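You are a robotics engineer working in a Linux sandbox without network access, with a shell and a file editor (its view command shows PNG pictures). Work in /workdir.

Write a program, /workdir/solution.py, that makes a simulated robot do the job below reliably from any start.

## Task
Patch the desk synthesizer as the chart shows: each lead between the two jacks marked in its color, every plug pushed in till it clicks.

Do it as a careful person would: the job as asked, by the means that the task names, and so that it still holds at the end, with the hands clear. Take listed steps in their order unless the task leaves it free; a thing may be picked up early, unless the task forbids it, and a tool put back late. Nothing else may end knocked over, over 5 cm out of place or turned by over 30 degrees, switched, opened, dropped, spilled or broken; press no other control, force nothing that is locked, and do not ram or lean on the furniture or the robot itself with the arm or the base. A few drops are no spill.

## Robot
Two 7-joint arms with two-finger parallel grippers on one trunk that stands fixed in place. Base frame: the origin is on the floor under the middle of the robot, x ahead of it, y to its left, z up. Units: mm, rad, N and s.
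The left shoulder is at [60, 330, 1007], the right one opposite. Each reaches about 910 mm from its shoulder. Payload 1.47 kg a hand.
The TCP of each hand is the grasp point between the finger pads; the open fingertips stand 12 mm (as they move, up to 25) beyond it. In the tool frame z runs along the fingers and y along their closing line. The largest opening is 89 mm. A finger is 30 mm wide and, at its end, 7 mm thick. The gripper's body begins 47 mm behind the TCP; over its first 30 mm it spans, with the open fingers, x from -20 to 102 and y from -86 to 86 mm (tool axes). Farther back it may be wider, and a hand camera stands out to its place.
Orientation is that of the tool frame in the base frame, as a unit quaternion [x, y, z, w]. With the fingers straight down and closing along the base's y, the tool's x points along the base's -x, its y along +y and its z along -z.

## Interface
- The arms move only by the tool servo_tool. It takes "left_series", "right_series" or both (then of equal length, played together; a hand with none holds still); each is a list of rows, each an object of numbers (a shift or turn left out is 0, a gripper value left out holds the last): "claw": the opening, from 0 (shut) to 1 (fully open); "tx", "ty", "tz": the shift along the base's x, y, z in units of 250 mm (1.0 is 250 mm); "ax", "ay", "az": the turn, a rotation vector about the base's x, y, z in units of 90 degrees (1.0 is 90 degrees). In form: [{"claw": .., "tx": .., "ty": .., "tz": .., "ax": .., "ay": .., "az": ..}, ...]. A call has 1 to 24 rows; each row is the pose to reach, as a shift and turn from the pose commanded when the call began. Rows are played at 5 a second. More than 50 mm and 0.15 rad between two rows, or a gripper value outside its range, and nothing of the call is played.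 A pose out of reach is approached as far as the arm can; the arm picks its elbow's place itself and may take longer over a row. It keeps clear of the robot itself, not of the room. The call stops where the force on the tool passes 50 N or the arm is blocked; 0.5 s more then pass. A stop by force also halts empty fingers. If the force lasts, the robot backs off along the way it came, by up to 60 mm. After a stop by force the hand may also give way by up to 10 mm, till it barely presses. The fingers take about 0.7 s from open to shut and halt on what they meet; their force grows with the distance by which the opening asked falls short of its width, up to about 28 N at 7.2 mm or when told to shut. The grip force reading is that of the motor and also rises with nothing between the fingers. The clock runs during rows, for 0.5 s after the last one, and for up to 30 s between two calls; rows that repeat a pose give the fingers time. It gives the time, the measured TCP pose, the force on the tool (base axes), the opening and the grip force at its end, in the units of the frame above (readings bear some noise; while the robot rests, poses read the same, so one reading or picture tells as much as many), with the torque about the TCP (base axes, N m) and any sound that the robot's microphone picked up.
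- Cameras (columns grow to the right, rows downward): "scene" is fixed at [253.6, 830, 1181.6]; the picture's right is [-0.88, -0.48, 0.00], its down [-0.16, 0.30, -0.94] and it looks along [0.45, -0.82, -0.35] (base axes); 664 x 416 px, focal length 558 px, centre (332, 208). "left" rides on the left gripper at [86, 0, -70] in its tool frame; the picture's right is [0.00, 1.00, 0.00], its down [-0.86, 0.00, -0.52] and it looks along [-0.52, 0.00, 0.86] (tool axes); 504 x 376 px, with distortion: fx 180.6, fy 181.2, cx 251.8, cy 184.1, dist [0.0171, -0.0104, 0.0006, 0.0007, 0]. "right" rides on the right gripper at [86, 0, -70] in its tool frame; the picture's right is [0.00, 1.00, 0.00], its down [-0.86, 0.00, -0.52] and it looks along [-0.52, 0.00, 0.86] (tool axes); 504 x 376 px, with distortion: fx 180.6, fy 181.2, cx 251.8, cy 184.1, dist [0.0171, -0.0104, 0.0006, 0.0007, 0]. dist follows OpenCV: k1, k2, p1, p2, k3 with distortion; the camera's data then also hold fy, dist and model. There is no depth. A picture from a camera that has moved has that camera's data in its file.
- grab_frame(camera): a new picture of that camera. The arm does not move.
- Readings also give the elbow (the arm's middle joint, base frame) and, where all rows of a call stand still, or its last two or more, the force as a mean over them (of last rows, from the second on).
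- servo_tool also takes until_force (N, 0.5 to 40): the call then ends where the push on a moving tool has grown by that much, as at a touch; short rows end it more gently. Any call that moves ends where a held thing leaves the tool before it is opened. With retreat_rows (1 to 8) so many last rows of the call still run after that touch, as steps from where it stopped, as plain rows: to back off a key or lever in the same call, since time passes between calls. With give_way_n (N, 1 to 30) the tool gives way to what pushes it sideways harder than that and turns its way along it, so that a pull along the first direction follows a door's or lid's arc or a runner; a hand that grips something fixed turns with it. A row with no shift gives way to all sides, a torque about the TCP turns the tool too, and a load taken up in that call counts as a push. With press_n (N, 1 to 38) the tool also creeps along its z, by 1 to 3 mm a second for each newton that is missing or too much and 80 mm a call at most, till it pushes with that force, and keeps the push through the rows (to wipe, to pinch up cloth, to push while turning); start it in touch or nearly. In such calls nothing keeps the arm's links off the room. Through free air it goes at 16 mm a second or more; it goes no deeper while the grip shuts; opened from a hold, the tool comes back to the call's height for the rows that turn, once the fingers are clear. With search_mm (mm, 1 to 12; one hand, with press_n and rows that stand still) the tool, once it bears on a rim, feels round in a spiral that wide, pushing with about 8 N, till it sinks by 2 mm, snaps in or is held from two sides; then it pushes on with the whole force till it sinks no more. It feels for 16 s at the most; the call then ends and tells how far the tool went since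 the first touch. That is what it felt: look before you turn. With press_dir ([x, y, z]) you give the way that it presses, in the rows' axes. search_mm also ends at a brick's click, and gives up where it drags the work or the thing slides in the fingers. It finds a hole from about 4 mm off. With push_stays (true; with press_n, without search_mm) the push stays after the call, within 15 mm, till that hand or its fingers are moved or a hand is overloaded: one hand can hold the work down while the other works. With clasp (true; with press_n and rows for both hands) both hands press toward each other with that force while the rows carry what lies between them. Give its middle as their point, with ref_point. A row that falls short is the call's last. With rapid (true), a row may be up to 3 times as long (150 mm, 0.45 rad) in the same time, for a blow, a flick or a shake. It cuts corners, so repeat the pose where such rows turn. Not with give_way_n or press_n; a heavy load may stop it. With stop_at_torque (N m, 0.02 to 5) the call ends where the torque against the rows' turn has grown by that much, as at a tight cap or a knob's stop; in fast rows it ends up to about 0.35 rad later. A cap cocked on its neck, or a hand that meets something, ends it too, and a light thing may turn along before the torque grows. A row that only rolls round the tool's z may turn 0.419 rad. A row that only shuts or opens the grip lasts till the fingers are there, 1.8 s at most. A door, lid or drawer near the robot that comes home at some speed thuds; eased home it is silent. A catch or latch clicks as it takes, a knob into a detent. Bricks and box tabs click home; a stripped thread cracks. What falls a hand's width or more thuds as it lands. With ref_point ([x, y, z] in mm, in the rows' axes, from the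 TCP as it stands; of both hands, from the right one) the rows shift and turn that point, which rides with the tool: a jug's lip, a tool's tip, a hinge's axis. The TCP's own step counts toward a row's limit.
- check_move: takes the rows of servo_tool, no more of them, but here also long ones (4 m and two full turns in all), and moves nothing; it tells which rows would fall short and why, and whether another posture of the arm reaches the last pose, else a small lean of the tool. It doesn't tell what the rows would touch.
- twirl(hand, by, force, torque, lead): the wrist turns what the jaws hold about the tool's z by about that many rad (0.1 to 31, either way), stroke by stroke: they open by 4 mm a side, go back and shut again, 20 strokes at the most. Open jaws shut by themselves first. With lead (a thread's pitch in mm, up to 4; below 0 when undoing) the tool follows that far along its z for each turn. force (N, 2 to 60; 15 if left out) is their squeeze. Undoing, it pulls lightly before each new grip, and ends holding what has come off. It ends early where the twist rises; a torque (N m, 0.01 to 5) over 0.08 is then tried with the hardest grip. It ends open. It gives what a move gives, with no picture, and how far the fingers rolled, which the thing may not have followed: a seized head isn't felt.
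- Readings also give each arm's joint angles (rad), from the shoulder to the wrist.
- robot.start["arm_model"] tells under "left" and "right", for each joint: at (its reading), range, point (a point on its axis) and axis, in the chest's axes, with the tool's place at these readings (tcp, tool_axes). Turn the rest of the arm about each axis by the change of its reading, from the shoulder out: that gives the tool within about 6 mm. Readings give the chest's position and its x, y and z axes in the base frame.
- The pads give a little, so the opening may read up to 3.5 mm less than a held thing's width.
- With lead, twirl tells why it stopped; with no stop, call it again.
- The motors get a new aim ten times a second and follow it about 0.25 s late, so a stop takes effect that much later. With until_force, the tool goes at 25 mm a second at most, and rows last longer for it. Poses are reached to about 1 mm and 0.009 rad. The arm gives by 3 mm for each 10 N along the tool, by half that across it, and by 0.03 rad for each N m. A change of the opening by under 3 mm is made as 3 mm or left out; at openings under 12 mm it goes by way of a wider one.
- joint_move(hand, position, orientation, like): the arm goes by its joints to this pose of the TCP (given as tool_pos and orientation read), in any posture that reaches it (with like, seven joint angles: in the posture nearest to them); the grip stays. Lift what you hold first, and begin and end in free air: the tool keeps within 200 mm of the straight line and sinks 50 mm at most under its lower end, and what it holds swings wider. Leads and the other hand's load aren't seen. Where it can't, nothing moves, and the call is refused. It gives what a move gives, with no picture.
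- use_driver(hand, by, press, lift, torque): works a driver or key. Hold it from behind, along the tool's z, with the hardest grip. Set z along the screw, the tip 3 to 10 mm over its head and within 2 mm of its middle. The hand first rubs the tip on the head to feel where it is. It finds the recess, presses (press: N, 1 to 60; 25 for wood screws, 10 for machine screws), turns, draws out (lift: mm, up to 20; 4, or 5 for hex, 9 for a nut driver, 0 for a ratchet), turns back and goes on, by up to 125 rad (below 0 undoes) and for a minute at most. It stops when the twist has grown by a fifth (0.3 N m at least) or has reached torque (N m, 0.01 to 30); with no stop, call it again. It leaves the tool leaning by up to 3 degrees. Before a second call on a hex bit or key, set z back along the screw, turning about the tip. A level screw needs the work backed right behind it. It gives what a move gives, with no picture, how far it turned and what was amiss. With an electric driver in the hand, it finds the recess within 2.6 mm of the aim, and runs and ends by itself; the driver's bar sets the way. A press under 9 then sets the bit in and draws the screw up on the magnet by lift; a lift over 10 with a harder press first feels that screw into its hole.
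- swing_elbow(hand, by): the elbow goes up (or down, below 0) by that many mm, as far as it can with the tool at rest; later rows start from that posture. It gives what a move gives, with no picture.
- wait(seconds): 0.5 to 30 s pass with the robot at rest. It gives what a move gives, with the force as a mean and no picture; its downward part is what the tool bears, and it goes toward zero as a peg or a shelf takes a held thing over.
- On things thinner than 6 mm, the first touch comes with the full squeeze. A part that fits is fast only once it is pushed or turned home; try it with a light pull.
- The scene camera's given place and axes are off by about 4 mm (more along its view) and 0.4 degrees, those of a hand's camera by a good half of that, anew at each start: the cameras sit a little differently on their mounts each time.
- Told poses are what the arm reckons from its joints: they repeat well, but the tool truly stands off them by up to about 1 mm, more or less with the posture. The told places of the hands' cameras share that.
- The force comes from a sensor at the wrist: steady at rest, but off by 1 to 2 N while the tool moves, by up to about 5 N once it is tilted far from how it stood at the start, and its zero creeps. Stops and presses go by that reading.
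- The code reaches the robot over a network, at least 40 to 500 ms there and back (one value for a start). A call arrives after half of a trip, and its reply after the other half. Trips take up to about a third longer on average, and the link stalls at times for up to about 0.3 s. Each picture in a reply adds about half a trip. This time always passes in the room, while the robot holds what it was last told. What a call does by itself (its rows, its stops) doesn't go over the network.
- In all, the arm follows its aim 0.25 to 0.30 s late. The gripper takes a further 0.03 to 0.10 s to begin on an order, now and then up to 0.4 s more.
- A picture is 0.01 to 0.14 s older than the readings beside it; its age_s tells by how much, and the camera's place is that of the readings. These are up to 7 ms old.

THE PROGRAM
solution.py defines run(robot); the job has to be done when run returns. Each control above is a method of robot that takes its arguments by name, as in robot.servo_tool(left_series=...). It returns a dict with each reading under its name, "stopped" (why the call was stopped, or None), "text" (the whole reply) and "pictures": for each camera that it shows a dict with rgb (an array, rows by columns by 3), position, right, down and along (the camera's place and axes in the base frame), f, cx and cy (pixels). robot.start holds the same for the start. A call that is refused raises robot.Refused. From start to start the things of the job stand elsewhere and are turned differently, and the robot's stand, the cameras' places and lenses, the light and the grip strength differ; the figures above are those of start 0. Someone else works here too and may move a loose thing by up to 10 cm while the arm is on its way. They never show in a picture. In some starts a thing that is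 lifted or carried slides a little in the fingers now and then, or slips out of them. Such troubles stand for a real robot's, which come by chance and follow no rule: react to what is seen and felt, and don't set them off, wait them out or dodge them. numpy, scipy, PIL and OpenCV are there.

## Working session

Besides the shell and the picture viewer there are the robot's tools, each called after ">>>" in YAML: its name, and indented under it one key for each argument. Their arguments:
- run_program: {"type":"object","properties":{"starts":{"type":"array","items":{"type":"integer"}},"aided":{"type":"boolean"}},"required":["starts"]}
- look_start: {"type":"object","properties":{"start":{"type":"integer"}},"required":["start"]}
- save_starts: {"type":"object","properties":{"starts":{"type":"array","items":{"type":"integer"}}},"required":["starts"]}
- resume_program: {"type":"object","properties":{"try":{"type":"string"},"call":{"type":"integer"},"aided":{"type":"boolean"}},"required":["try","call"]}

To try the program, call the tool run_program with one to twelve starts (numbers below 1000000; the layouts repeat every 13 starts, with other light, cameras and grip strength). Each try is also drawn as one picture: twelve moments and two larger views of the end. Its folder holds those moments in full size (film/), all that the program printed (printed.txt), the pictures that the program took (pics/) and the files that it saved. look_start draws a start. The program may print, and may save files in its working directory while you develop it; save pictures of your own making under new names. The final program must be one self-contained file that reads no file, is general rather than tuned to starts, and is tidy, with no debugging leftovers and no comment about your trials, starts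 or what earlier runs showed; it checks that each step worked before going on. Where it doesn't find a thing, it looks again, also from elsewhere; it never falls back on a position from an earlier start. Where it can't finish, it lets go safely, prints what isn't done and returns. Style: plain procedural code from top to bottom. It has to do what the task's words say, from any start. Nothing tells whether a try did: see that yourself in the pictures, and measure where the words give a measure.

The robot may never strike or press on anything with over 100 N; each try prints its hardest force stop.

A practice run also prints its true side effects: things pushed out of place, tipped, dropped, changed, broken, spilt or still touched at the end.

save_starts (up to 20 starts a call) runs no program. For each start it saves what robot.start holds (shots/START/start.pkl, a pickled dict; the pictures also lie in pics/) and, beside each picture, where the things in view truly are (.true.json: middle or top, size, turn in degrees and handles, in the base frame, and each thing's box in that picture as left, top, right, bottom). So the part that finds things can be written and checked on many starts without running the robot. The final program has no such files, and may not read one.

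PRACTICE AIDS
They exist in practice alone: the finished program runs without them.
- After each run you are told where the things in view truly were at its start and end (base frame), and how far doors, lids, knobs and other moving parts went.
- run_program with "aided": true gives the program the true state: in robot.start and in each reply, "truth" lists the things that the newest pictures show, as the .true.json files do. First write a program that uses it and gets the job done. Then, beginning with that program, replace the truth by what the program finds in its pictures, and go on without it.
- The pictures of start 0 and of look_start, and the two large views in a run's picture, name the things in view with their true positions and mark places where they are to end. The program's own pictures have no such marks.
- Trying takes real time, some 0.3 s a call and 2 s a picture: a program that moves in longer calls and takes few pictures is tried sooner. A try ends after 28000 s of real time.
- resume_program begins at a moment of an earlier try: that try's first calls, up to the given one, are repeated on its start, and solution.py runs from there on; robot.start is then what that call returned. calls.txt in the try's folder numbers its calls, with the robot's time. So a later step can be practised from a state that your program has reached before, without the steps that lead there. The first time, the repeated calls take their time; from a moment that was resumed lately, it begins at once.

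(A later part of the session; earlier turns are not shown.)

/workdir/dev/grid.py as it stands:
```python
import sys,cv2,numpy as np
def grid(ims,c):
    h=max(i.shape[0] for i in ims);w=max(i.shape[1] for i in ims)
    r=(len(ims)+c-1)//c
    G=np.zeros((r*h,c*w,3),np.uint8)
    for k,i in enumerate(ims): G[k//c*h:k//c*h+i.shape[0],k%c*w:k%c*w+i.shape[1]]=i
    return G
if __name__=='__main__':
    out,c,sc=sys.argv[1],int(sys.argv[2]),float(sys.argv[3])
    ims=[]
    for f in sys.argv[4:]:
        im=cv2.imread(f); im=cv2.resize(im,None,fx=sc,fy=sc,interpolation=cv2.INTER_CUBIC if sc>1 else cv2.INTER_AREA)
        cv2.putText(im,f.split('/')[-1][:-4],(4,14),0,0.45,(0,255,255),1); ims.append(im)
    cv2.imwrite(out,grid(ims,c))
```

```bash
cd /workdir && cat src/p0_head.py src/p1_cam.py src/p2_panel.py
```

```text
"""Patch the desk synthesizer as its chart shows.

The hand cameras find the panel and read the chart. Each lead is lifted by one plug, so that
the other plug hangs pin down, and both plugs are taken from the air, one by each hand. Each
hand then sets its plug over its jack and pushes it in till it clicks.
Lengths are in mm, forces in N and angles in rad, in the base frame.
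"""
import itertools

import cv2
import numpy as np
from scipy.optimize import least_squares
from scipy.spatial.transform import Rotation
import pickle, time  #DBG

UP = np.array([0.0, 0.0, 1.0])
SIDE = {"left": 1, "right": -1}
OTHER = {"left": "right", "right": "left"}

# The panel, from its middle: to the right, to the back, up. Each module has a back jack and two front jacks.
MODULES = 68.0 * np.arange(-2, 3)
JACKS = np.array([(u + du, v, 0) for u in MODULES for du, v in ((0, -8.5), (-17, -52.5), (17, -52.5))])
SCREWS = np.array([(u + du, v, -0.6) for u in MODULES for du in (-27, 27) for v in (-78.5, 78.5)])
KNOBS = np.array([(u, 41, 0) for u in MODULES])
MARKS = np.vstack([JACKS, SCREWS])
TABLE_HEIGHT = 740.0
PANEL_RISE = 56.7
CHART_SCALE, CHART_LEAN, CHART_RISE = 1.15, np.radians(30), 152.5

# A plug along its axis, from its middle: the end of its sleeve, both ends of its body and its pin's tip.
SLEEVE_END, BODY_BACK, BODY_FRONT, PIN_TIP = -25.5, -15.5, 10.5, 25.5
BODY_RADIUS = 6.0

# How far the fingers lean forward from straight down: to lift a lead, to insert a plug and to look around.
LIFT_TILT, WORK_TILT, LEVEL_TILT = np.radians([45, 72, 80])

# Hue (degrees) of each lead's colour, and how far from it the hue may lie.
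HUES = {"red": (357, 13), "orange": (27, 15), "yellow": (56, 18), "green": (118, 35), "blue": (219, 20), "purple": (279, 25)}

state = {}


class Trouble(Exception):
    """A step did not work."""


def LOG(*a):  #DBG
    with open('log.txt', 'a') as f:  #DBG
        print('%6.1f' % state.get('reading', {}).get('time', 0), *[np.round(x, 2).tolist() if isinstance(x, (np.ndarray, float)) else x for x in a], file=f)  #DBG
#DBG
#DBG
# ---------------------------------------------------------------- geometry

def unit(vector):
    return vector / np.linalg.norm(vector, axis=-1, keepdims=True)


def heading(azimuth):
    return np.array([np.cos(azimuth), np.sin(azimuth), 0.0])


def turn(rotation_vector):
    return Rotation.from_rotvec(rotation_vector).as_matrix()


def tilted(azimuth, tilt):
    """Tool axes with the fingers leaning forward from straight down by tilt, the camera on top."""
    along = heading(azimuth) * np.sin(tilt) - UP * np.cos(tilt)
    top = heading(azimuth) * np.cos(tilt) + UP * np.sin(tilt)
    return np.column_stack([top, np.cross(along, top), along])


def board_axes(azimuth, rise=0.0):
    """Rows: to the right, to the back and out of a board whose back is raised by the angle rise."""
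    right = heading(azimuth - np.pi / 2)
    back = heading(azimuth) * np.cos(rise) + UP * np.sin(rise)
    return np.array([right, back, np.cross(right, back)])


def on_panel(panel, points):
    """Base coordinates of points on a panel that stands at (x, y, z, azimuth)."""
    return panel[:3] + np.asarray(points, float) @ board_axes(panel[3])


def on_chart(chart, points):
    """Base coordinates of panel points as drawn on a chart at (x, y, z, azimuth, lean)."""
    return chart[:3] + CHART_SCALE * points @ board_axes(chart[3], np.pi / 2 - chart[4])


def grid(*ranges):
    return np.stack(np.meshgrid(*ranges, indexing="ij"), -1).reshape(-1, len(ranges)).astype(float)


# ---------------------------------------------------------------- pictures

def remounted(view, error):
    """The view with its camera shifted and turned by a mounting error (six numbers, camera axes)."""
    return dict(view, position=view["position"] + error[:3] @ view["axes"], axes=turn(error[3:]) @ view["axes"])


def project(view, points):
    seen = (points - view["position"]) @ view["axes"].T
    depth = np.maximum(seen[..., 2], 1e-3)
    x, y = seen[..., 0] / depth, seen[..., 1] / depth
    k1, k2, p1, p2, _ = view["dist"]
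    r2 = np.minimum(x * x + y * y, 3.6)
    radial = 1 + k1 * r2 + k2 * r2 * r2
    column = view["cx"] + view["f"] * (x * radial + 2 * p1 * x * y + p2 * (r2 + 2 * x * x))
    row = view["cy"] + view["fy"] * (y * radial + 2 * p2 * x * y + p1 * (r2 + 2 * y * y))
    return np.stack([column, row], -1)


def rays(view, pixels):
    lens = np.array([[view["f"], 0, view["cx"]], [0, view["fy"], view["cy"]], [0, 0, 1]])
    flat = cv2.undistortPoints(pixels.reshape(-1, 1, 2).astype(float), lens, np.array(view["dist"], float))[:, 0]
    return unit(np.column_stack([flat, np.ones(len(flat))]) @ view["axes"])


def sample(image, view, points):
    """The image's values where the points show in the view, and 0 outside it."""
    pixels = np.clip(project(view, points), -9, 9999).astype(np.float32).reshape(-1, 2)
    padded = np.resize(pixels, (-(-len(pixels) // 1024), 1024, 2))
    values = cv2.remap(image, padded, None, cv2.INTER_LINEAR)
    return values.reshape(-1, *image.shape[2:])[:len(pixels)].reshape(*points.shape[:-1], *image.shape[2:])


def hsv(view):
    return cv2.split(cv2.cvtColor(view["rgb"].astype(np.float32) / 255, cv2.COLOR_RGB2HSV))


def ramp(value, start, end):
    return np.clip((value - start) / (end - start), 0, 1)


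def colour_map(view, colour):
    """For each pixel, from 0 to 1, how well it matches a lead's colour."""
    hue, saturation, value = hsv(view)
    middle, width = HUES[colour]
    off = abs((hue - middle + 180) % 360 - 180)
    match = ramp(off, width + 2, width - 2) * ramp(value, 0.08, 0.16)
    if colour == "yellow":
        return match * ramp(hue, 35, 43) * ramp(saturation, 0.18, 0.28)
    if colour != "orange":
        palest = 0.42 if colour == "red" else 0.22
        return match * ramp(saturation, palest, palest + 0.18)
    # Orange shares its hue with wood, but is brighter or more saturated than the wood around it.
    wood = match * (saturation > 0.28) * (saturation < 0.64) + np.float32(1e-6)

    def around(image):
        return (cv2.blur(image * wood, (71, 71)) + 0.05 * np.mean(image * wood)) / (cv2.blur(wood, (71, 71)) + 0.05 * wood.mean())

    red, green, _ = cv2.split(view["rgb"].astype(np.float32) + 5)
    brighter = np.log(np.maximum(red / around(red), green / around(green)))
    excess = 0.9 * ramp(brighter, 0.1, 0.3) + np.clip(saturation - around(saturation) - 0.07, 0, 1) / 0.15
    glare = (value > 0.98) & (saturation < 0.62) & (abs(hue - 42) < 8)
    return np.maximum(match, glare) * np.clip(excess + np.minimum(brighter, 0), 0, 1) * ramp(saturation, 0.26, 0.36)


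# ---------------------------------------------------------------- the panel and the chart

def design_score(view, middles, axes, knob_height):
    """How well the panel's design, with its blue and grey stripes and dark knobs, shows at each of the middles."""
    logs = cv2.GaussianBlur(np.log(view["rgb"].astype(np.float32) + 10), (0, 0), 1.0)
    blueness, lightness = logs[..., 2] - logs[..., 0], logs.mean(2)

    def at(image, points):
        return sample(image, view, middles[:, None] + points @ axes)

    borders = grid(MODULES[:4] + 34, [-68, -30, 10, 45], [0])
    steps = (at(blueness, borders + [7, 0, 0]) - at(blueness, borders - [7, 0, 0])) * np.repeat([1, -1, 1, -1], 4)
    dark = np.minimum(at(lightness, KNOBS + [22, 0, 0]), at(lightness, KNOBS - [22, 0, 0])) - at(lightness, KNOBS + [0, 0, knob_height])
    return np.clip(steps / 0.2, -1, 1).mean(1) + np.clip(dark / 0.7, -0.3, 1).mean(1)


def search_design(view, middles, axes_at, knob_height):
    """The middle and azimuth at which the design shows best, or None."""
    best, best_score = None, 1.2
    for azimuth in np.radians(np.arange(-40, 41, 4)):
        scores = design_score(view, middles, axes_at(azimuth), knob_height)
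        if scores.max() > best_score:
            best, best_score = np.append(middles[scores.argmax()], azimuth), scores.max()
    LOG('design', best, float(best_score))  #DBG
    return best


def hole_map(view, panel, step=0.5):
    """The panel seen from straight above, with high values at small dark spots; also its points."""
    across, back = np.arange(-190, 190, step), np.arange(-105, 105, step)
    points = on_panel(panel, grid(across, back, [0])).reshape(len(across), len(back), 3)
    light = np.log(sample(view["rgb"].astype(np.float32).mean(2), view, points) + 15)
    light = cv2.GaussianBlur(light, (0, 0), 0.7 / step)
    ring = [np.roll(light, np.round(3.3 / step * heading(angle)[:2]).astype(int), (0, 1)) for angle in np.arange(12) * np.pi / 6]
    return np.min(ring, 0) - light, light, points


def find_holes(view, panel):
    """The places, at the panel's height, of the small dark spots in a view: jacks, screws and some strays."""
    depth, light, points = hole_map(view, panel)
    peaks = (depth == cv2.dilate(depth, np.ones((9, 9)))) & (depth > 0.15)
    holes = []
    for i, j in np.argwhere(peaks[5:-5, 5:-5]):
        window = np.s_[i:i + 11, j:j + 11]
        level = np.exp(light[i + 5, j + 5]) * (0.3 + 0.7 * np.exp(depth[i + 5, j + 5]))
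        weight = np.clip(level - np.exp(light[window]), 0, None) * (np.hypot(*np.ogrid[-5:6, -5:6]) < 4.5)
        holes.append(np.tensordot(weight, points[window], 2) / weight.sum())
    return np.array(holes).reshape(-1, 3)


def match_marks(view, panel, reach):
    """The jacks and screws that show within reach of where they are expected: their numbers and pixels."""
    holes = find_holes(view, panel)
    if not len(holes):
        return np.zeros(0, int), np.zeros((0, 2))
    flat = (holes - panel[:3]) @ board_axes(panel[3])[:2].T
    best, best_votes = None, -1
    for spin, scale in itertools.product(np.linspace(-1, 1, 9) * reach / 200, 1 + np.linspace(-1, 1, 5) * reach / 300):
        gaps = flat - scale * (MARKS @ turn(spin * UP))[:, None, :2]
        for shift in gaps[np.linalg.norm(gaps, axis=2) < reach]:
            misses = np.linalg.norm(gaps - shift, axis=2)
            votes = np.clip(1 - (misses.min(1) / 2.5) ** 2, 0, 1).sum()
            if votes > best_votes:
                best, best_votes = misses, votes
    if best is None:
        return np.zeros(0, int), np.zeros((0, 2))
    numbers = np.flatnonzero(best.min(1) < 2.5)
    return numbers, project(view, holes[best.argmin(1)[numbers]])


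def fit_panel(views, panel, reach, play):
    """Fit the panel's place and both cameras' mounting errors to the marks in the views.

    play scales how far the cameras may sit from where the views have them.
    Gives the panel, the errors by hand and the count of marks that agree."""
    matches = [match_marks(view, panel, reach) for view in views]
    spread = play * np.array([2, 2, 4, 0.005, 0.005, 0.005] * 2)

    def misses(x):
        errors = {"left": x[4:10], "right": x[10:]}
        return np.vstack([project(remounted(view, errors[view["hand"]]), on_panel(x[:4], MARKS[numbers])) - pixels
                          for view, (numbers, pixels) in zip(views, matches)])

    def residuals(x):
        return np.r_[misses(x).ravel() / 0.5, x[4:] / spread, (x[:4] - panel) / [20, 20, 5 * play ** 2, 0.1]]

    x = least_squares(residuals, np.r_[panel, np.zeros(12)], loss="soft_l1", x_scale=np.r_[1, 1, 1, 0.01, spread]).x
    LOG('panel', x[:3], np.degrees(x[3]), x[4:7], np.degrees(x[7:10]), x[10:13], np.degrees(x[13:]), [len(n) for n, _ in matches], float(np.median(np.linalg.norm(misses(x), axis=1))) if len(misses(x)) else 0)  #DBG
    return x[:4], {"left": x[4:10], "right": x[10:]}, int(np.sum(np.linalg.norm(misses(x), axis=1) < 1.5))


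def search_panel(view):
    middles = grid(np.arange(560, 880, 5), np.arange(-260, 261, 5), [TABLE_HEIGHT + PANEL_RISE])
    return search_design(view, middles, board_axes, 10)


def read_chart(view, table):
    """The two jacks marked in each colour, and the chart's place; None where it can't be read."""
    middles = grid(np.arange(800, 1150, 7), np.arange(-300, 301, 6), [table + CHART_RISE])
    found = search_design(view, middles, lambda azimuth: CHART_SCALE * board_axes(azimuth, np.pi / 2 - CHART_LEAN), 0)
    if found is None:
        return None
    maps = np.dstack([dot_map(view, colour) for colour in HUES])
    disc = np.array([4 * heading(angle) for angle in np.arange(6) * np.pi / 3] + [np.zeros(3)])
    best, best_score = None, -1
    for change in grid(np.arange(-12, 13, 4), np.arange(-6, 7, 3), np.arange(-9, 10, 3), np.radians([-4, -2, 0, 2, 4])):
        chart = np.append(found + change, CHART_LEAN)
        marks = sample(maps, view, on_chart(chart, JACKS[:, None] + disc)).mean(1)
        score = np.sort(marks, 0)[-2:].sum()
        if score > best_score:
            best, best_score = (chart, marks), score
    chart, marks = best
    order = np.argsort(-marks, 0)
    ranked = np.take_along_axis(marks, order, 0)
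    LOG('chart', chart, ranked[:3])  #DBG
    if np.any(ranked[1] < ranked[2] + 0.25) or len(set(order[:2].ravel())) < 2 * len(HUES):
        return None
    return {colour: sorted(order[:2, k], key=lambda jack: JACKS[jack, 0]) for k, colour in enumerate(HUES)}, chart


def dot_map(view, colour):
    """For each pixel, how well it matches a colour as printed on the chart."""
    hue, saturation, _ = hsv(view)
    gaps = np.array([abs((hue - middle + 180) % 360 - 180) for middle in (358, 24, 49, 125, 217, 275)])
    return (gaps.argmin(0) == list(HUES).index(colour)) * ramp(saturation, 0.22, 0.42)
```

```bash
cd /workdir && cat src/p3_plug.py src/p4_move.py
```

```text
# ---------------------------------------------------------------- plugs

def plug_scores(views, maps, middles, axis):
    """How well a plug with this axis shows at each of the middles: body and cable coloured, flanks and front not."""
    body = [(s, t) for s in (-12, -5, 1, 7) for t in (-3.5, 0, 3.5)]
    flanks = [(s, t) for s in (-12, -3, 7) for t in (-9.5, 9.5)]
    front, neck, tail = [(19, -3), (19, 3), (25, 0)], [(-25, -7), (-25, 7)], [(-22, 0), (-28, 0), (-34, 0)]
    parts = ((body, 0.8), (flanks, -0.6), (front, -0.4), (neck, -0.25), (tail, 0.2))
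    spots = np.vstack([part for part, _ in parts])
    weights = np.concatenate([np.full(len(part), weight / len(part)) for part, weight in parts])
    scores = []
    for view, image in zip(views, maps):
        sideways = unit(np.cross(axis, middles - view["position"]))
        scores.append(sample(image, view, middles[:, None] + spots[:, :1] * axis + spots[:, 1:] * sideways[:, None]) @ weights)
    return (np.mean(scores, 0) + np.min(scores, 0)) / 2


def find_plugs(views, colour, middles, axes):
    """The plugs of a colour that show in all views at one of the middles, best first, each as (middle, axis, score)."""
    maps = [colour_map(view, colour) for view in views]
    for view, image in zip(views, maps):
        if len(middles):
            middles = middles[sample(cv2.blur(image, (4, 4)), view, middles) > 0.55]
    if not len(middles):
        return []
    middles = middles[::1 + len(middles) // 6000]
    scores = np.array([plug_scores(views, maps, middles, axis) for axis in axes])
    plugs = []
    while len(plugs) < 2 and scores.max() > 0.45:
        i, j = np.unravel_index(scores.argmax(), scores.shape)
        plugs.append((middles[j], axes[i], scores[i, j]))
        scores[:, np.linalg.norm(middles - middles[j], axis=1) < 22] = 0
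    return plugs


def rod_cover(view, directions, middle, axis, start, end, radius, softness):
    """How far, from 0 to 1, each ray of a camera is covered by a rod along the axis."""
    offset = view["position"] - middle
    cosine = directions @ axis
    sine = np.sqrt(np.maximum(1 - cosine ** 2, 1e-4))
    miss = abs(np.cross(directions, axis) @ offset) / sine
    nearest = (offset @ axis - cosine * (directions @ offset)) / sine ** 2
    bulge = np.sqrt(np.maximum(radius ** 2 - miss ** 2, 0.25)) * abs(cosine)
    edges = np.array([radius - miss, (nearest - start) * sine + bulge, (end - nearest) * sine + bulge])
    return np.prod(0.5 + 0.5 * np.tanh(edges / softness), 0)


def pixels_around(view, points, margin):
    """The picture's pixels that lie within a margin of the points' outline."""
    mask = np.zeros(view["rgb"].shape[:2], np.uint8)
    outline = cv2.convexHull(np.clip(project(view, points), -999, 999).round().astype(np.int32))
    cv2.fillConvexPoly(mask, outline, 1)
    cv2.polylines(mask, [outline], True, 1, 2 * int(margin))
    return np.argwhere(mask)[:, ::-1]


def fit_plug(views, colour, middle, axis, height=None):
    """Fit a plug's outline to the views. With a height, the plug lies level at it. Gives middle, axis and misfit."""
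    patches = []
    for view in views:
        pixel_size = np.linalg.norm(middle - view["position"]) / view["f"]
        pixels = pixels_around(view, middle + np.outer([-18, 12], axis), 12 / pixel_size)
        if len(pixels):
            patches.append((view, rays(view, pixels), colour_map(view, colour)[pixels[:, 1], pixels[:, 0]], pixel_size))
    free = np.ones(3) if height is None else np.array([1.0, 1.0, 0.0])

    def pose(x):
        return middle + x[:3] * free, unit(axis + x[3:6] * free / 30)

    def residuals(x):
        errors = []
        for view, directions, seen, pixel_size in patches:
            rods = ((BODY_BACK - x[6], BODY_FRONT + x[6], BODY_RADIUS + x[6]), (SLEEVE_END, 0, 3.4 + x[6]), (-45, 0, 2 + x[6]))
            cover = np.max([rod_cover(view, directions, *pose(x), *rod, pixel_size) for rod in rods], 0)
            errors.append((cover - seen) * pixel_size)
        return np.concatenate(errors + [x * 0.05])

    x = least_squares(residuals, np.zeros(7), loss="soft_l1", f_scale=0.3, max_nfev=30).x
    return *pose(x), np.sum(residuals(x) ** 2) / (312 * len(patches))


LEVEL_AXES = np.array([heading(angle) for angle in np.radians(np.arange(0, 360, 10))])
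HANGING_AXES = unit(grid(np.arange(-0.75, 0.8, 0.25), np.arange(-0.75, 0.8, 0.25), [-1]))


def on_open_table(view, points):
    """Which of the points are neither under nor behind the synthesizer or the chart in a view."""
    panel, chart = state["panel"], state["chart"]
    sight = view["position"] - points
    hidden = np.zeros(len(points), bool)
    for height in np.linspace(0, PANEL_RISE - BODY_RADIUS + 2, 4):
        passing = (points + sight * height / sight[:, 2:] - panel[:3]) @ board_axes(panel[3]).T
        hidden |= np.all(abs(passing[:, :2]) < [190, 88], 1)
    board = board_axes(chart[3], np.pi / 2 - chart[4])
    start, way = (points - chart[:3]) @ board.T, sight @ board.T
    crossing = start[:, 0] - way[:, 0] * start[:, 2] / way[:, 2]
    return ~hidden & ((start[:, 2] > 0) | (abs(crossing) > 215))


def lying_plugs(view, colour):
    """The plugs of a colour that lie on the table in a view, each as (middle, axis, misfit)."""
    height = state["panel"][2] - PANEL_RISE + BODY_RADIUS
    middles = grid(np.arange(470, 1000, 2), np.arange(-720, 721, 2), [height])
    found = find_plugs([view], colour, middles[on_open_table(view, middles)], LEVEL_AXES)
    plugs = [fit_plug([view], colour, middle, axis, height) for middle, axis, _ in found]
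    LOG('lying', colour, [(m.round(1).tolist(), round(float(np.degrees(np.arctan2(a[1], a[0])))), round(float(e), 2), round(float(f[2]), 2)) for (m, a, e), f in zip(plugs, found)])  #DBG
    return plugs


def cable_holds(view, colour, spots):
    """Where among the spots a lead's cable lies free on the table: middles, directions and how good each is to pinch."""
    own = colour_map(view, colour)
    leads = np.max([colour_map(view, any_colour) for any_colour in HUES], 0)
    spots = spots[(sample(own, view, spots) > 0.4) & on_open_table(view, spots)]
    if not len(spots):
        return spots, spots, np.zeros(0)

    def mean(image, axis, lengths, widths):
        offsets = grid(lengths, widths) @ [axis, np.cross(UP, axis)]
        return sample(image, view, spots[:, None] + offsets).mean(1)

    axes = np.array([heading(angle) for angle in np.radians(np.arange(-90, 90, 5))])
    along = np.arange(-20, 21, 4)
    lines = np.array([mean(own, axis, along, [-1, 0, 1]) - mean(own, axis, along, [-4.5, 4.5]) for axis in axes])
    crowds = np.array([mean(leads, axis, along, [-18, -14, -10, -7, 7, 10, 14, 18]) for axis in axes])
    best = lines.argmax(0), np.arange(len(spots))
    return spots, axes[best[0]], lines[best] - 4 * crowds[best]


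def hanging_plug(views, colour, near, span):
    """The plug of a colour that hangs within span of a place in the views, as (middle, axis), or None."""
    middles = near + grid(*[np.arange(-reach, reach + 1, 3) for reach in span])
    for middle, axis, score in find_plugs(views, colour, middles, HANGING_AXES):
        middle, axis, misfit = fit_plug(views, colour, middle, axis)
        LOG('hanging', colour, middle, axis, float(score), float(misfit))  #DBG
        if misfit < 0.4:
            return middle, axis
    return None


# ---------------------------------------------------------------- the robot

def call(control, **arguments):
    state["reading"] = getattr(state["robot"], control)(**arguments)
    if state["reading"]["stopped"] or state["reading"].get("heard"):  #DBG
        LOG('   !', control, state["reading"]["stopped"], state["reading"].get("heard"))  #DBG
    return state["reading"]


def pose(hand):
    reading = state["reading"]
    return np.array(reading[hand + "_tool_pos"], float), Rotation.from_quat(reading[hand + "_orientation"]).as_matrix()


def force(hand):
    return np.array(state["reading"][hand + "_contact_force"], float)


def opening(hand):
    return state["reading"][hand + "_opening"]


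def look(hand, tag=''):
    """A picture from a hand's camera, with the camera where it truly sits as far as that is known."""
    picture = state["robot"].grab_frame(camera=hand)["pictures"][hand]
    view = dict(picture, hand=hand, position=np.array(picture["position"], float),
                axes=np.array([picture["right"], picture["down"], picture["along"]], float))
    state['n'] = state.get('n', 0) + 1  #DBG
    pickle.dump(dict(remounted(view, state["mounts"][hand]), poses={h: pose(h) for h in SIDE}, st={k: v for k, v in state.items() if k in ('panel', 'chart', 'held')}, opening={h: opening(h) for h in SIDE}), open('%03d_%s_%s.pkl' % (state['n'], hand[0], tag), 'wb'))  #DBG
    LOG('look', state['n'], hand, tag)  #DBG
    return remounted(view, state["mounts"][hand])


def row(shift, spin=np.zeros(3)):
    return dict(zip(("tx", "ty", "tz", "ax", "ay", "az"), map(float, np.r_[shift / 250, spin / (np.pi / 2)])))


def step_to(hand, position, axes):
    """The shift and the rotation vector that take a hand to a pose."""
    here, now = pose(hand)
    return position - here, Rotation.from_matrix(axes @ now.T).as_rotvec()


def move(targets, speed=200.0, width=None, **options):
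    """Take the hands in straight lines to their (position, axes), easing in and out. Gives why it stopped, or None."""
    steps = {hand: step_to(hand, *target) for hand, target in targets.items()}
    length = max(max(np.linalg.norm(shift) / (speed / 5), np.linalg.norm(spin) / 0.13) for shift, spin in steps.values())
    count = int(np.ceil(1.5 * length)) + 1
    shares = np.linspace(0, 1, count + 1)
    shares = shares ** 2 * (3 - 2 * shares)
    for first in range(0, count, 24):
        series = {hand + "_series": [row(shift * share, spin * share) for share in shares[first + 1:first + 25] - shares[first]]
                  for hand, (shift, spin) in steps.items()}
        if width is not None:
            for rows in series.values():
                rows[0]["claw"] = width / 89
        if call("servo_tool", **series, **options)["stopped"]:
            break
    return state["reading"]["stopped"]


def go(targets, speed=200.0, width=None):
    """Move through free air, and make sure that the hands have arrived."""
    for _ in range(2):
        move(targets, speed, width)
        misses = [step_to(hand, *target) for hand, target in targets.items()]
        if all(np.linalg.norm(shift) < 8 and np.linalg.norm(spin) < 0.08 for shift, spin in misses):
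            return
        LOG('short', misses, [state["reading"][h + "_joint angles"] for h in targets])  #DBG
    raise Trouble("a hand could not get to its place")


def set_fingers(hand, width):
    call("servo_tool", **{hand + "_series": [{"claw": width / 89}]})


def reachable(hand, *targets):
    rows = [row(*step_to(hand, *target)) for target in targets]
    return "short" not in state["robot"].check_move(**{hand + "_series": rows})["text"]


def holds_plug(hand):
    return 8.0 < opening(hand) < 14.5


def rest_pose(hand):
    return np.array([520.0, 340.0 * SIDE[hand], 970.0]), tilted(0, LEVEL_TILT)


def wrist_is_raised(hand):
    joints = state["reading"][hand + "_joint angles"]
    return joints[5] < -0.5 and abs(joints[4]) < 1.2


def rest(hand):
    """Bring an empty hand to its side, elbow and wrist raised: from there the level hand reaches the whole panel."""
    position, axes = rest_pose(hand)
    if wrist_is_raised(hand):
        go({hand: (position, axes)}, speed=240)
    if not wrist_is_raised(hand):
        call("joint_move", hand=hand, position=position.tolist(), like=[0, 0.5, 0, 2.6, 0, -1.3, 0],
             orientation=Rotation.from_matrix(axes).as_quat().tolist())
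    if state["reading"][hand + "_elbow"][2] < 1230:
        call("swing_elbow", hand=hand, by=150)
    LOG('rest', hand, state["reading"][hand + "_joint angles"], state["reading"][hand + "_elbow"])  #DBG
```

```bash
cd /workdir && cat src/p5_job.py; cat dev/lib.py dev/show.py dev/build.sh; ls runs | tail -5; ls runs/021*
```

```text
# ---------------------------------------------------------------- the steps of the job

# Where a plug's middle is held for inserting it: ahead of the TCP and below it.
GRIP_AHEAD, GRIP_BELOW = 10.0, 15.0


def survey():
    """Find the panel, learn how the cameras sit on their mounts, and read the chart."""
    for hand in SIDE:
        rest(hand)
    go({"left": (np.array([640.0, 20.0, 920.0]), tilted(np.radians(-28), np.radians(62)))})
    views = [look("left", 'sv')]
    panel = search_panel(views[0])
    panel, _, _ = fit_panel(views, panel, 10, 1.0)
    for hand, side in SIDE.items():
        for outward, back, up, swing, tilt in ((0, -20, 90, -25, 55), (110, -20, 50, 10, 55), (-50, -80, 55, -35, 75), (70, -70, 45, -15, 72), (50, -60, 115, -10, 85)):
            go({hand: (on_panel(panel, [-side * outward, back, up]), tilted(panel[3] + np.radians(side * swing), np.radians(tilt)))})
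            views.append(look(hand, 'sv'))
            LOG(state["reading"][hand + "_joint angles"])  #DBG
        rest(hand)
    state["panel"], state["mounts"], _ = fit_panel(views, panel, 8, 1.0)
    for view in (views[5], views[-1]):
        reading = read_chart(remounted(view, state["mounts"][view["hand"]]), state["panel"][2] - PANEL_RISE)
        if reading:
            patch, state["chart"] = reading
            return patch
    raise Trouble("the chart could not be read")


def table_height():
    return state["panel"][2] - PANEL_RISE


def pinching_pose(spot, direction, tilt):
    """The pose in which the fingertips stand on the table on both sides of a cable."""
    axes = tilted(np.arctan2(direction[1], direction[0]), tilt)
    return np.append(spot[:2], table_height()) - 5 * direction - axes @ [-15, 0, 25], axes


def gap_to_case(points):
    """How far the points lie from the synthesizer, seen from above."""
    flat = (points - state["panel"][:3]) @ board_axes(state["panel"][3])[:2].T
    return np.linalg.norm(np.maximum(abs(flat) - [189, 87], 0), axis=-1)


def choose_hold(view, colour):
    """The best place to pinch a lead: free, clear of the case, and a hand's width from one of its plugs."""
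    plugs = np.array([plug[0] for plug in lying_plugs(view, colour)])
    spots, directions, merits = cable_holds(view, colour, grid(np.arange(500, 900, 2), np.arange(-720, 721, 2), [table_height() + 2]))
    to_plug = np.linalg.norm(spots[:, None] - plugs, axis=2).min(1)
    merits = merits - np.maximum(abs(to_plug - 85) - 10, 0) / 80 - ramp(gap_to_case(spots), 70, 30)
    best = merits.argmax()
    LOG('hold', spots[best], directions[best], merits[best], to_plug[best], gap_to_case(spots[best]))  #DBG
    return spots[best], directions[best]


def lift_lead(hand, colour):
    """Take a lead off the table by its cable."""
    go({hand: (np.array([610.0, 340.0 * SIDE[hand], 960.0]), tilted(0, LIFT_TILT))}, width=89)
    spot, direction = choose_hold(look(hand, 'table_' + colour), colour)
    for tilt in np.radians([4, 12, 22, 32, 45]):
        position, axes = pinching_pose(spot, direction, tilt)
        if reachable(hand, (position + 100 * UP, axes), (position, axes)):
            break
    go({hand: (position + 100 * UP, axes)}, width=24)
    go({hand: (position + 30 * UP, axes)})
    view = look(hand, 'near_' + colour)
    spots, directions, merits = cable_holds(view, colour, spot + grid(np.arange(-12, 13), np.arange(-12, 13), [0]))
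    best = np.argmax(merits - abs((spots - spot) @ direction) / 100)
    LOG('near', np.degrees(tilt), spots[best], directions[best], merits[best])  #DBG
    position, axes = pinching_pose(spots[best], directions[best] * np.sign(directions[best] @ direction), tilt)
    go({hand: (position + 7 * UP, axes)}, width=16)
    move({hand: (position - 4 * UP, axes)}, until_force=2)
    LOG('touch', pose(hand)[0] - position, force(hand))  #DBG
    set_fingers(hand, 0)
    LOG('picked', opening(hand), pose(hand)[0] - position, force(hand))  #DBG
    look(hand, 'pinch_' + colour)  #DBG
    go({hand: (position + 120 * UP, axes)}, speed=120)
    LOG('picked', opening(hand), state["reading"][hand + "_joint angles"])  #DBG


def catching_pose(middle, axis, azimuth):
    """The pose in which the fingers take a hanging plug, level enough for the camera to pass its cable."""
    lean = np.cross(-UP, axis)
    leaning = turn(lean * np.arcsin(np.linalg.norm(lean)) / max(np.linalg.norm(lean), 1e-9))
    tilt = WORK_TILT + np.clip(-axis @ heading(azimuth), 0, 0.1)
    return middle + leaning @ (GRIP_BELOW * UP - GRIP_AHEAD * heading(azimuth)), leaning @ tilted(azimuth, tilt)


def watch(hand, place, azimuth, distance, tag=''):
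    """A picture of a place from the given side, with the TCP that far from it."""
    go({hand: (place - distance * heading(azimuth) + (10 + 0.25 * distance) * UP, tilted(azimuth, LEVEL_TILT))}, width=70)
    return look(hand, tag)


def catch(hand, colour, place, azimuth):
    """Take the plug that hangs near a place."""
    call("wait", seconds=2)
    views = [watch(hand, place, azimuth + swing, 130, 'far_' + colour) for swing in (0.3, -0.3)]
    plug = hanging_plug(views, colour, place, (90, 90, 90))
    if plug is None:
        raise Trouble("no hanging plug is to be seen")
    views = [watch(hand, plug[0], azimuth + swing, 65, 'close_' + colour) for swing in (-0.4, 0.4, 0)]
    plug = hanging_plug(views, colour, plug[0], (15, 15, 15))
    if plug is None:
        raise Trouble("no hanging plug is to be seen")
    position, axes = catching_pose(*plug, azimuth)
    go({hand: (position - 45 * heading(azimuth), axes)}, width=30)
    go({hand: (position, axes)}, speed=100)
    look(hand, 'open_' + colour)  #DBG
    set_fingers(hand, 0)
    position, axes = pose(hand)
    middle, axis = (plug[0] - position) @ axes, plug[1] @ axes
    LOG('caught', opening(hand), middle, axis)  #DBG
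    if not holds_plug(hand):
        raise Trouble("the fingers missed the plug")
    state["held"][hand] = middle * [1, 0, 1], unit(axis * [1, 0, 1])
    look(hand, 'held_' + colour)  #DBG


def take_both_plugs(hand, colour):
    """With the lead hanging from one hand, get one plug into each hand, pin down."""
    other, side = OTHER[hand], SIDE[hand]
    place = np.array([600.0, 220.0 * side, 900.0])
    axes = tilted(-side * 0.15, LIFT_TILT)
    go({hand: (place + [30, 0, 130], axes)}, speed=120)
    go({hand: (place + [30, 0, 290], axes), other: (place - 200 * heading(side * 0.7) + 50 * UP, tilted(side * 0.7, LEVEL_TILT))}, speed=200)
    catch(other, colour, place, side * 0.7)
    axes = tilted(0, LIFT_TILT)
    go({hand: (place + [50, 130 * side, 270], axes), other: (place + [0, -30 * side, 110], tilted(side * 0.7, 1.5))}, speed=150)
    go({hand: (place + [50, 150 * side, 190], axes), other: (place + [0, -30 * side, 280], tilted(side * 0.7, 1.55))}, speed=150)
    look(hand, 'letgo')  #DBG
    set_fingers(hand, 40)
    go({hand: (place + [-70, 150 * side, 190], axes)}, speed=120)
    rest(hand)
    catch(hand, colour, place, side * 0.1)
    # Tip the camera away from the cable, then bring the upper hand down in an arc that keeps the cable ahead of both cameras.
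    low = pose(hand)[0]
    go({hand: (low + [-30, 30 * side, 40], tilted(-side * 0.2, 1.55))}, speed=120)
    go({hand: (low + [-20, 60 * side, 80], tilted(-side * 0.3, 1.55)), other: (low + [10, -100 * side, 220], tilted(side * 0.6, 1.55))}, speed=150)
    go({hand: (low + [0, 60 * side, 120], tilted(-side * 0.35, 1.45)), other: (low + [0, -140 * side, 120], tilted(side * 0.45, 1.45))}, speed=150)
    look(hand, 'both_' + colour)  #DBG
    look(other, 'both_' + colour)  #DBG


def plug_pose(hand, tip, azimuth):
    """The pose in which a hand holds its plug upright with the pin's tip at a place."""
    middle, axis = state["held"][hand]
    axes = tilted(azimuth, np.arctan2(-axis[0], axis[2]))
    return tip + PIN_TIP * UP - axes @ middle, axes


def work_azimuth(hand, jack):
    return state["panel"][3] * 0.5 - SIDE[hand] * np.radians(15)


def truth(colour):  #DBG
    t = state["robot"].grab_frame(camera='scene').get('truth') or []  #DBG
    LOG('TRUE', [(x['centre'], x.get('tilt')) for x in t if x['name'] == colour + ' plug'])  #DBG
#DBG
#DBG
def push_home(hand, seat):
    """Push the plug straight down its jack till it clicks, giving way to side forces."""
    free, axes = state["free"], pose(hand)[1]
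    for _ in range(16):
        load = force(hand) - free
        spin = step_to(hand, pose(hand)[0], axes)[1]
        shift = np.array([0.2 * load[0], 0.2 * load[1], -3.5])
        reading = call("servo_tool", **{hand + "_series": [row(shift / 2, spin / 2), row(shift, spin)]})
        LOG('push', pose(hand)[0] - seat, force(hand) - free, np.degrees(step_to(hand, pose(hand)[0], axes)[1]))  #DBG
        if reading.get("heard") or force(hand)[2] - free[2] > 40:
            break
    for _ in range(5):
        load = force(hand) - free
        if np.linalg.norm(load) < 4:
            break
        call("servo_tool", **{hand + "_series": [row(load * [0.2, 0.2, 0.5])]})
        LOG('ease', pose(hand)[0] - seat, force(hand) - free)  #DBG


def insert(hand, jack, colour):
    """Set the held plug into a jack, push it home and let it go."""
    azimuth = work_azimuth(hand, jack)
    hole = on_panel(state["panel"], JACKS[jack])
    go({hand: plug_pose(hand, hole + 70 * UP, azimuth)}, speed=150)
    go({hand: plug_pose(hand, hole + 12 * UP, azimuth)}, speed=100)
    view = look(hand, 'hover_' + colour)
    look(OTHER[hand], 'side_' + colour)  #DBG
    panel, errors, count = fit_panel([view], state["panel"], 5, 0.2)
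    hole = on_panel(panel, JACKS[jack])
    LOG(state['reading'][hand + '_joint angles'])  #DBG
    LOG('hole', hole, hole - on_panel(state["panel"], JACKS[jack]), count)  #DBG
    for _ in range(2):
        move({hand: plug_pose(hand, hole + 3 * UP, azimuth)})
    call("wait", seconds=0.5)
    state["free"] = force(hand)
    seat = plug_pose(hand, hole - 15 * UP, azimuth)
    LOG('over', pose(hand)[0] - seat[0])  #DBG
    move({hand: plug_pose(hand, hole - 8 * UP, azimuth)}, speed=20, until_force=6)
    LOG('down', pose(hand)[0] - seat[0], force(hand) - state["free"])  #DBG
    if pose(hand)[0][2] - seat[0][2] > 12.5:
        call("servo_tool", **{hand + "_series": [{}] * 10}, press_n=9, search_mm=5, press_dir=[0, 0, -1])
        LOG('search', pose(hand)[0] - seat[0], force(hand) - state["free"], state["reading"]["text"][:0])  #DBG
    push_home(hand, seat[0])
    set_fingers(hand, 20)
    position, axes = pose(hand)
    go({hand: (position - 45 * heading(azimuth) + 8 * UP, axes)}, speed=100)
    look(hand, 'done_' + colour)  #DBG
    go({hand: (position - 110 * heading(azimuth) + 100 * UP, axes)})


def patch_lead(colour, jacks, hand):
    lift_lead(hand, colour)
    take_both_plugs(hand, colour)
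    jack_of = dict(zip(SIDE, jacks))
    first = min(SIDE, key=lambda h: -JACKS[jack_of[h], 1])
    second = OTHER[first]
    hole = on_panel(state["panel"], JACKS[jack_of[first]])
    aside = 170 * SIDE[second] * heading(state["panel"][3] + np.pi / 2)
    go({first: plug_pose(first, hole + 190 * UP, work_azimuth(first, jack_of[first])), second: plug_pose(second, hole + aside + 190 * UP, -SIDE[second] * 0.5)}, speed=150)
    go({first: plug_pose(first, hole + 70 * UP, work_azimuth(first, jack_of[first])), second: plug_pose(second, hole + aside + 110 * UP, -SIDE[second] * 0.5)}, speed=150)
    insert(first, jack_of[first], colour)
    rest(first)
    insert(second, jack_of[second], colour)
    rest(second)


def run(robot):
    state.update(robot=robot, reading=robot.start, mounts={hand: np.zeros(6) for hand in SIDE}, held={})
    patch = survey()
    for colour, hand in (("blue", "right"), ("green", "left"), ("red", "left"), ("yellow", "right"), ("purple", "right"), ("orange", "left")):
        patch_lead(colour, patch[colour], hand)
import glob,pickle,sys,os
import numpy as np,cv2
sys.path.insert(0,'/workdir/dev')
from grid import grid as mosaic
src=''.join(open(f).read() for f in sorted(glob.glob('/workdir/src/p*.py')))
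exec(compile(src,'/tmp/src_all.py','exec')); open('/tmp/src_all.py','w').write(src)
np.set_printoptions(precision=2,suppress=True,linewidth=220)
def LOG(*a): print(*[np.round(x,2).tolist() if isinstance(x,(np.ndarray,float)) else x for x in a])
def sv(st,name):
    p=pickle.load(open(f'/workdir/sv/{st}/{name}.pkl','rb'))['pic']
    return dict(p,axes=np.array([p['right'],p['down'],p['along']],float),position=np.array(p['position'],float),hand=name[:-1])
def ld(f): return pickle.load(open(f,'rb'))
def draw_plug(im,v,m,a,col=(255,255,255),sc=1):
    n=unit(np.cross(a,m-v['position']))
    P=np.array([m+s*a+t*n for s,t in((-15.5,-6),(10.5,-6),(10.5,0),(25.5,0),(10.5,0),(10.5,6),(-15.5,6))])
    cv2.polylines(im,[(((project(v,P)+0.5)*sc-0.5)*16).astype(np.int32)],True,col,1,cv2.LINE_AA,4)
# usage: show.py rundir cols scale numbers...
import sys,glob,pickle,cv2
sys.path.insert(0,'/workdir/dev')
from grid import grid
d=sorted(glob.glob('/workdir/runs/'+sys.argv[1]+'*'))[-1]; c=int(sys.argv[2]); sc=float(sys.argv[3]); ims=[]
fs=[]
for t in sys.argv[4:]:
    if '-' in t:
        a,b=map(int,t.split('-')); fs+=[f for n in range(a,b+1) for f in glob.glob(f'{d}/{n:03d}_*.pkl')]
    elif t.isdigit(): fs+=glob.glob(f'{d}/{int(t):03d}_*.pkl')
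    else: fs+=sorted(glob.glob(f'{d}/*{t}*.pkl'))
for f in fs:
    im=pickle.load(open(f,'rb'))['rgb'][:345,:,::-1].copy(); im=cv2.resize(im,None,fx=sc,fy=sc,interpolation=cv2.INTER_CUBIC if sc>1 else cv2.INTER_AREA)
    cv2.putText(im,f.split('/')[-1][:-4],(4,14),0,0.5,(0,255,255),1); ims.append(im)
cv2.imwrite('/workdir/v/a.png',grid(ims,c))
cd /workdir; cat src/p*.py > solution.py; python -c "import ast;ast.parse(open('solution.py').read())"
017_start0
018_start0
019_start0
020_start0
021_start0
001_l_sv.pkl
002_l_sv.pkl
003_l_sv.pkl
004_l_sv.pkl
005_l_sv.pkl
006_l_sv.pkl
007_r_sv.pkl
008_r_sv.pkl
009_r_sv.pkl
010_r_sv.pkl
011_r_sv.pkl
012_r_table_blue.pkl
013_r_near_blue.pkl
014_r_pinch_blue.pkl
015_l_far_blue.pkl
016_l_far_blue.pkl
017_l_close_blue.pkl
018_l_close_blue.pkl
019_l_close_blue.pkl
020_l_open_blue.pkl
021_l_held_blue.pkl
022_r_letgo.pkl
023_r_far_blue.pkl
024_r_far_blue.pkl
025_r_close_blue.pkl
026_r_close_blue.pkl
027_r_close_blue.pkl
028_r_open_blue.pkl
029_r_held_blue.pkl
030_r_both_blue.pkl
031_l_both_blue.pkl
032_l_hover_blue.pkl
033_r_side_blue.pkl
034_l_done_blue.pkl
035_r_hover_blue.pkl
036_l_side_blue.pkl
037_r_done_blue.pkl
038_l_table_green.pkl
039_l_near_green.pkl
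040_l_pinch_green.pkl
041_r_far_green.pkl
042_r_far_green.pkl
043_r_close_green.pkl
044_r_close_green.pkl
045_r_close_green.pkl
046_r_open_green.pkl
047_r_held_green.pkl
048_l_letgo.pkl
049_l_far_green.pkl
050_l_far_green.pkl
051_l_close_green.pkl
052_l_close_green.pkl
053_l_close_green.pkl
054_l_open_green.pkl
055_l_held_green.pkl
calls.txt
film
film.png
log.txt
pics
printed.txt
solution.py
```

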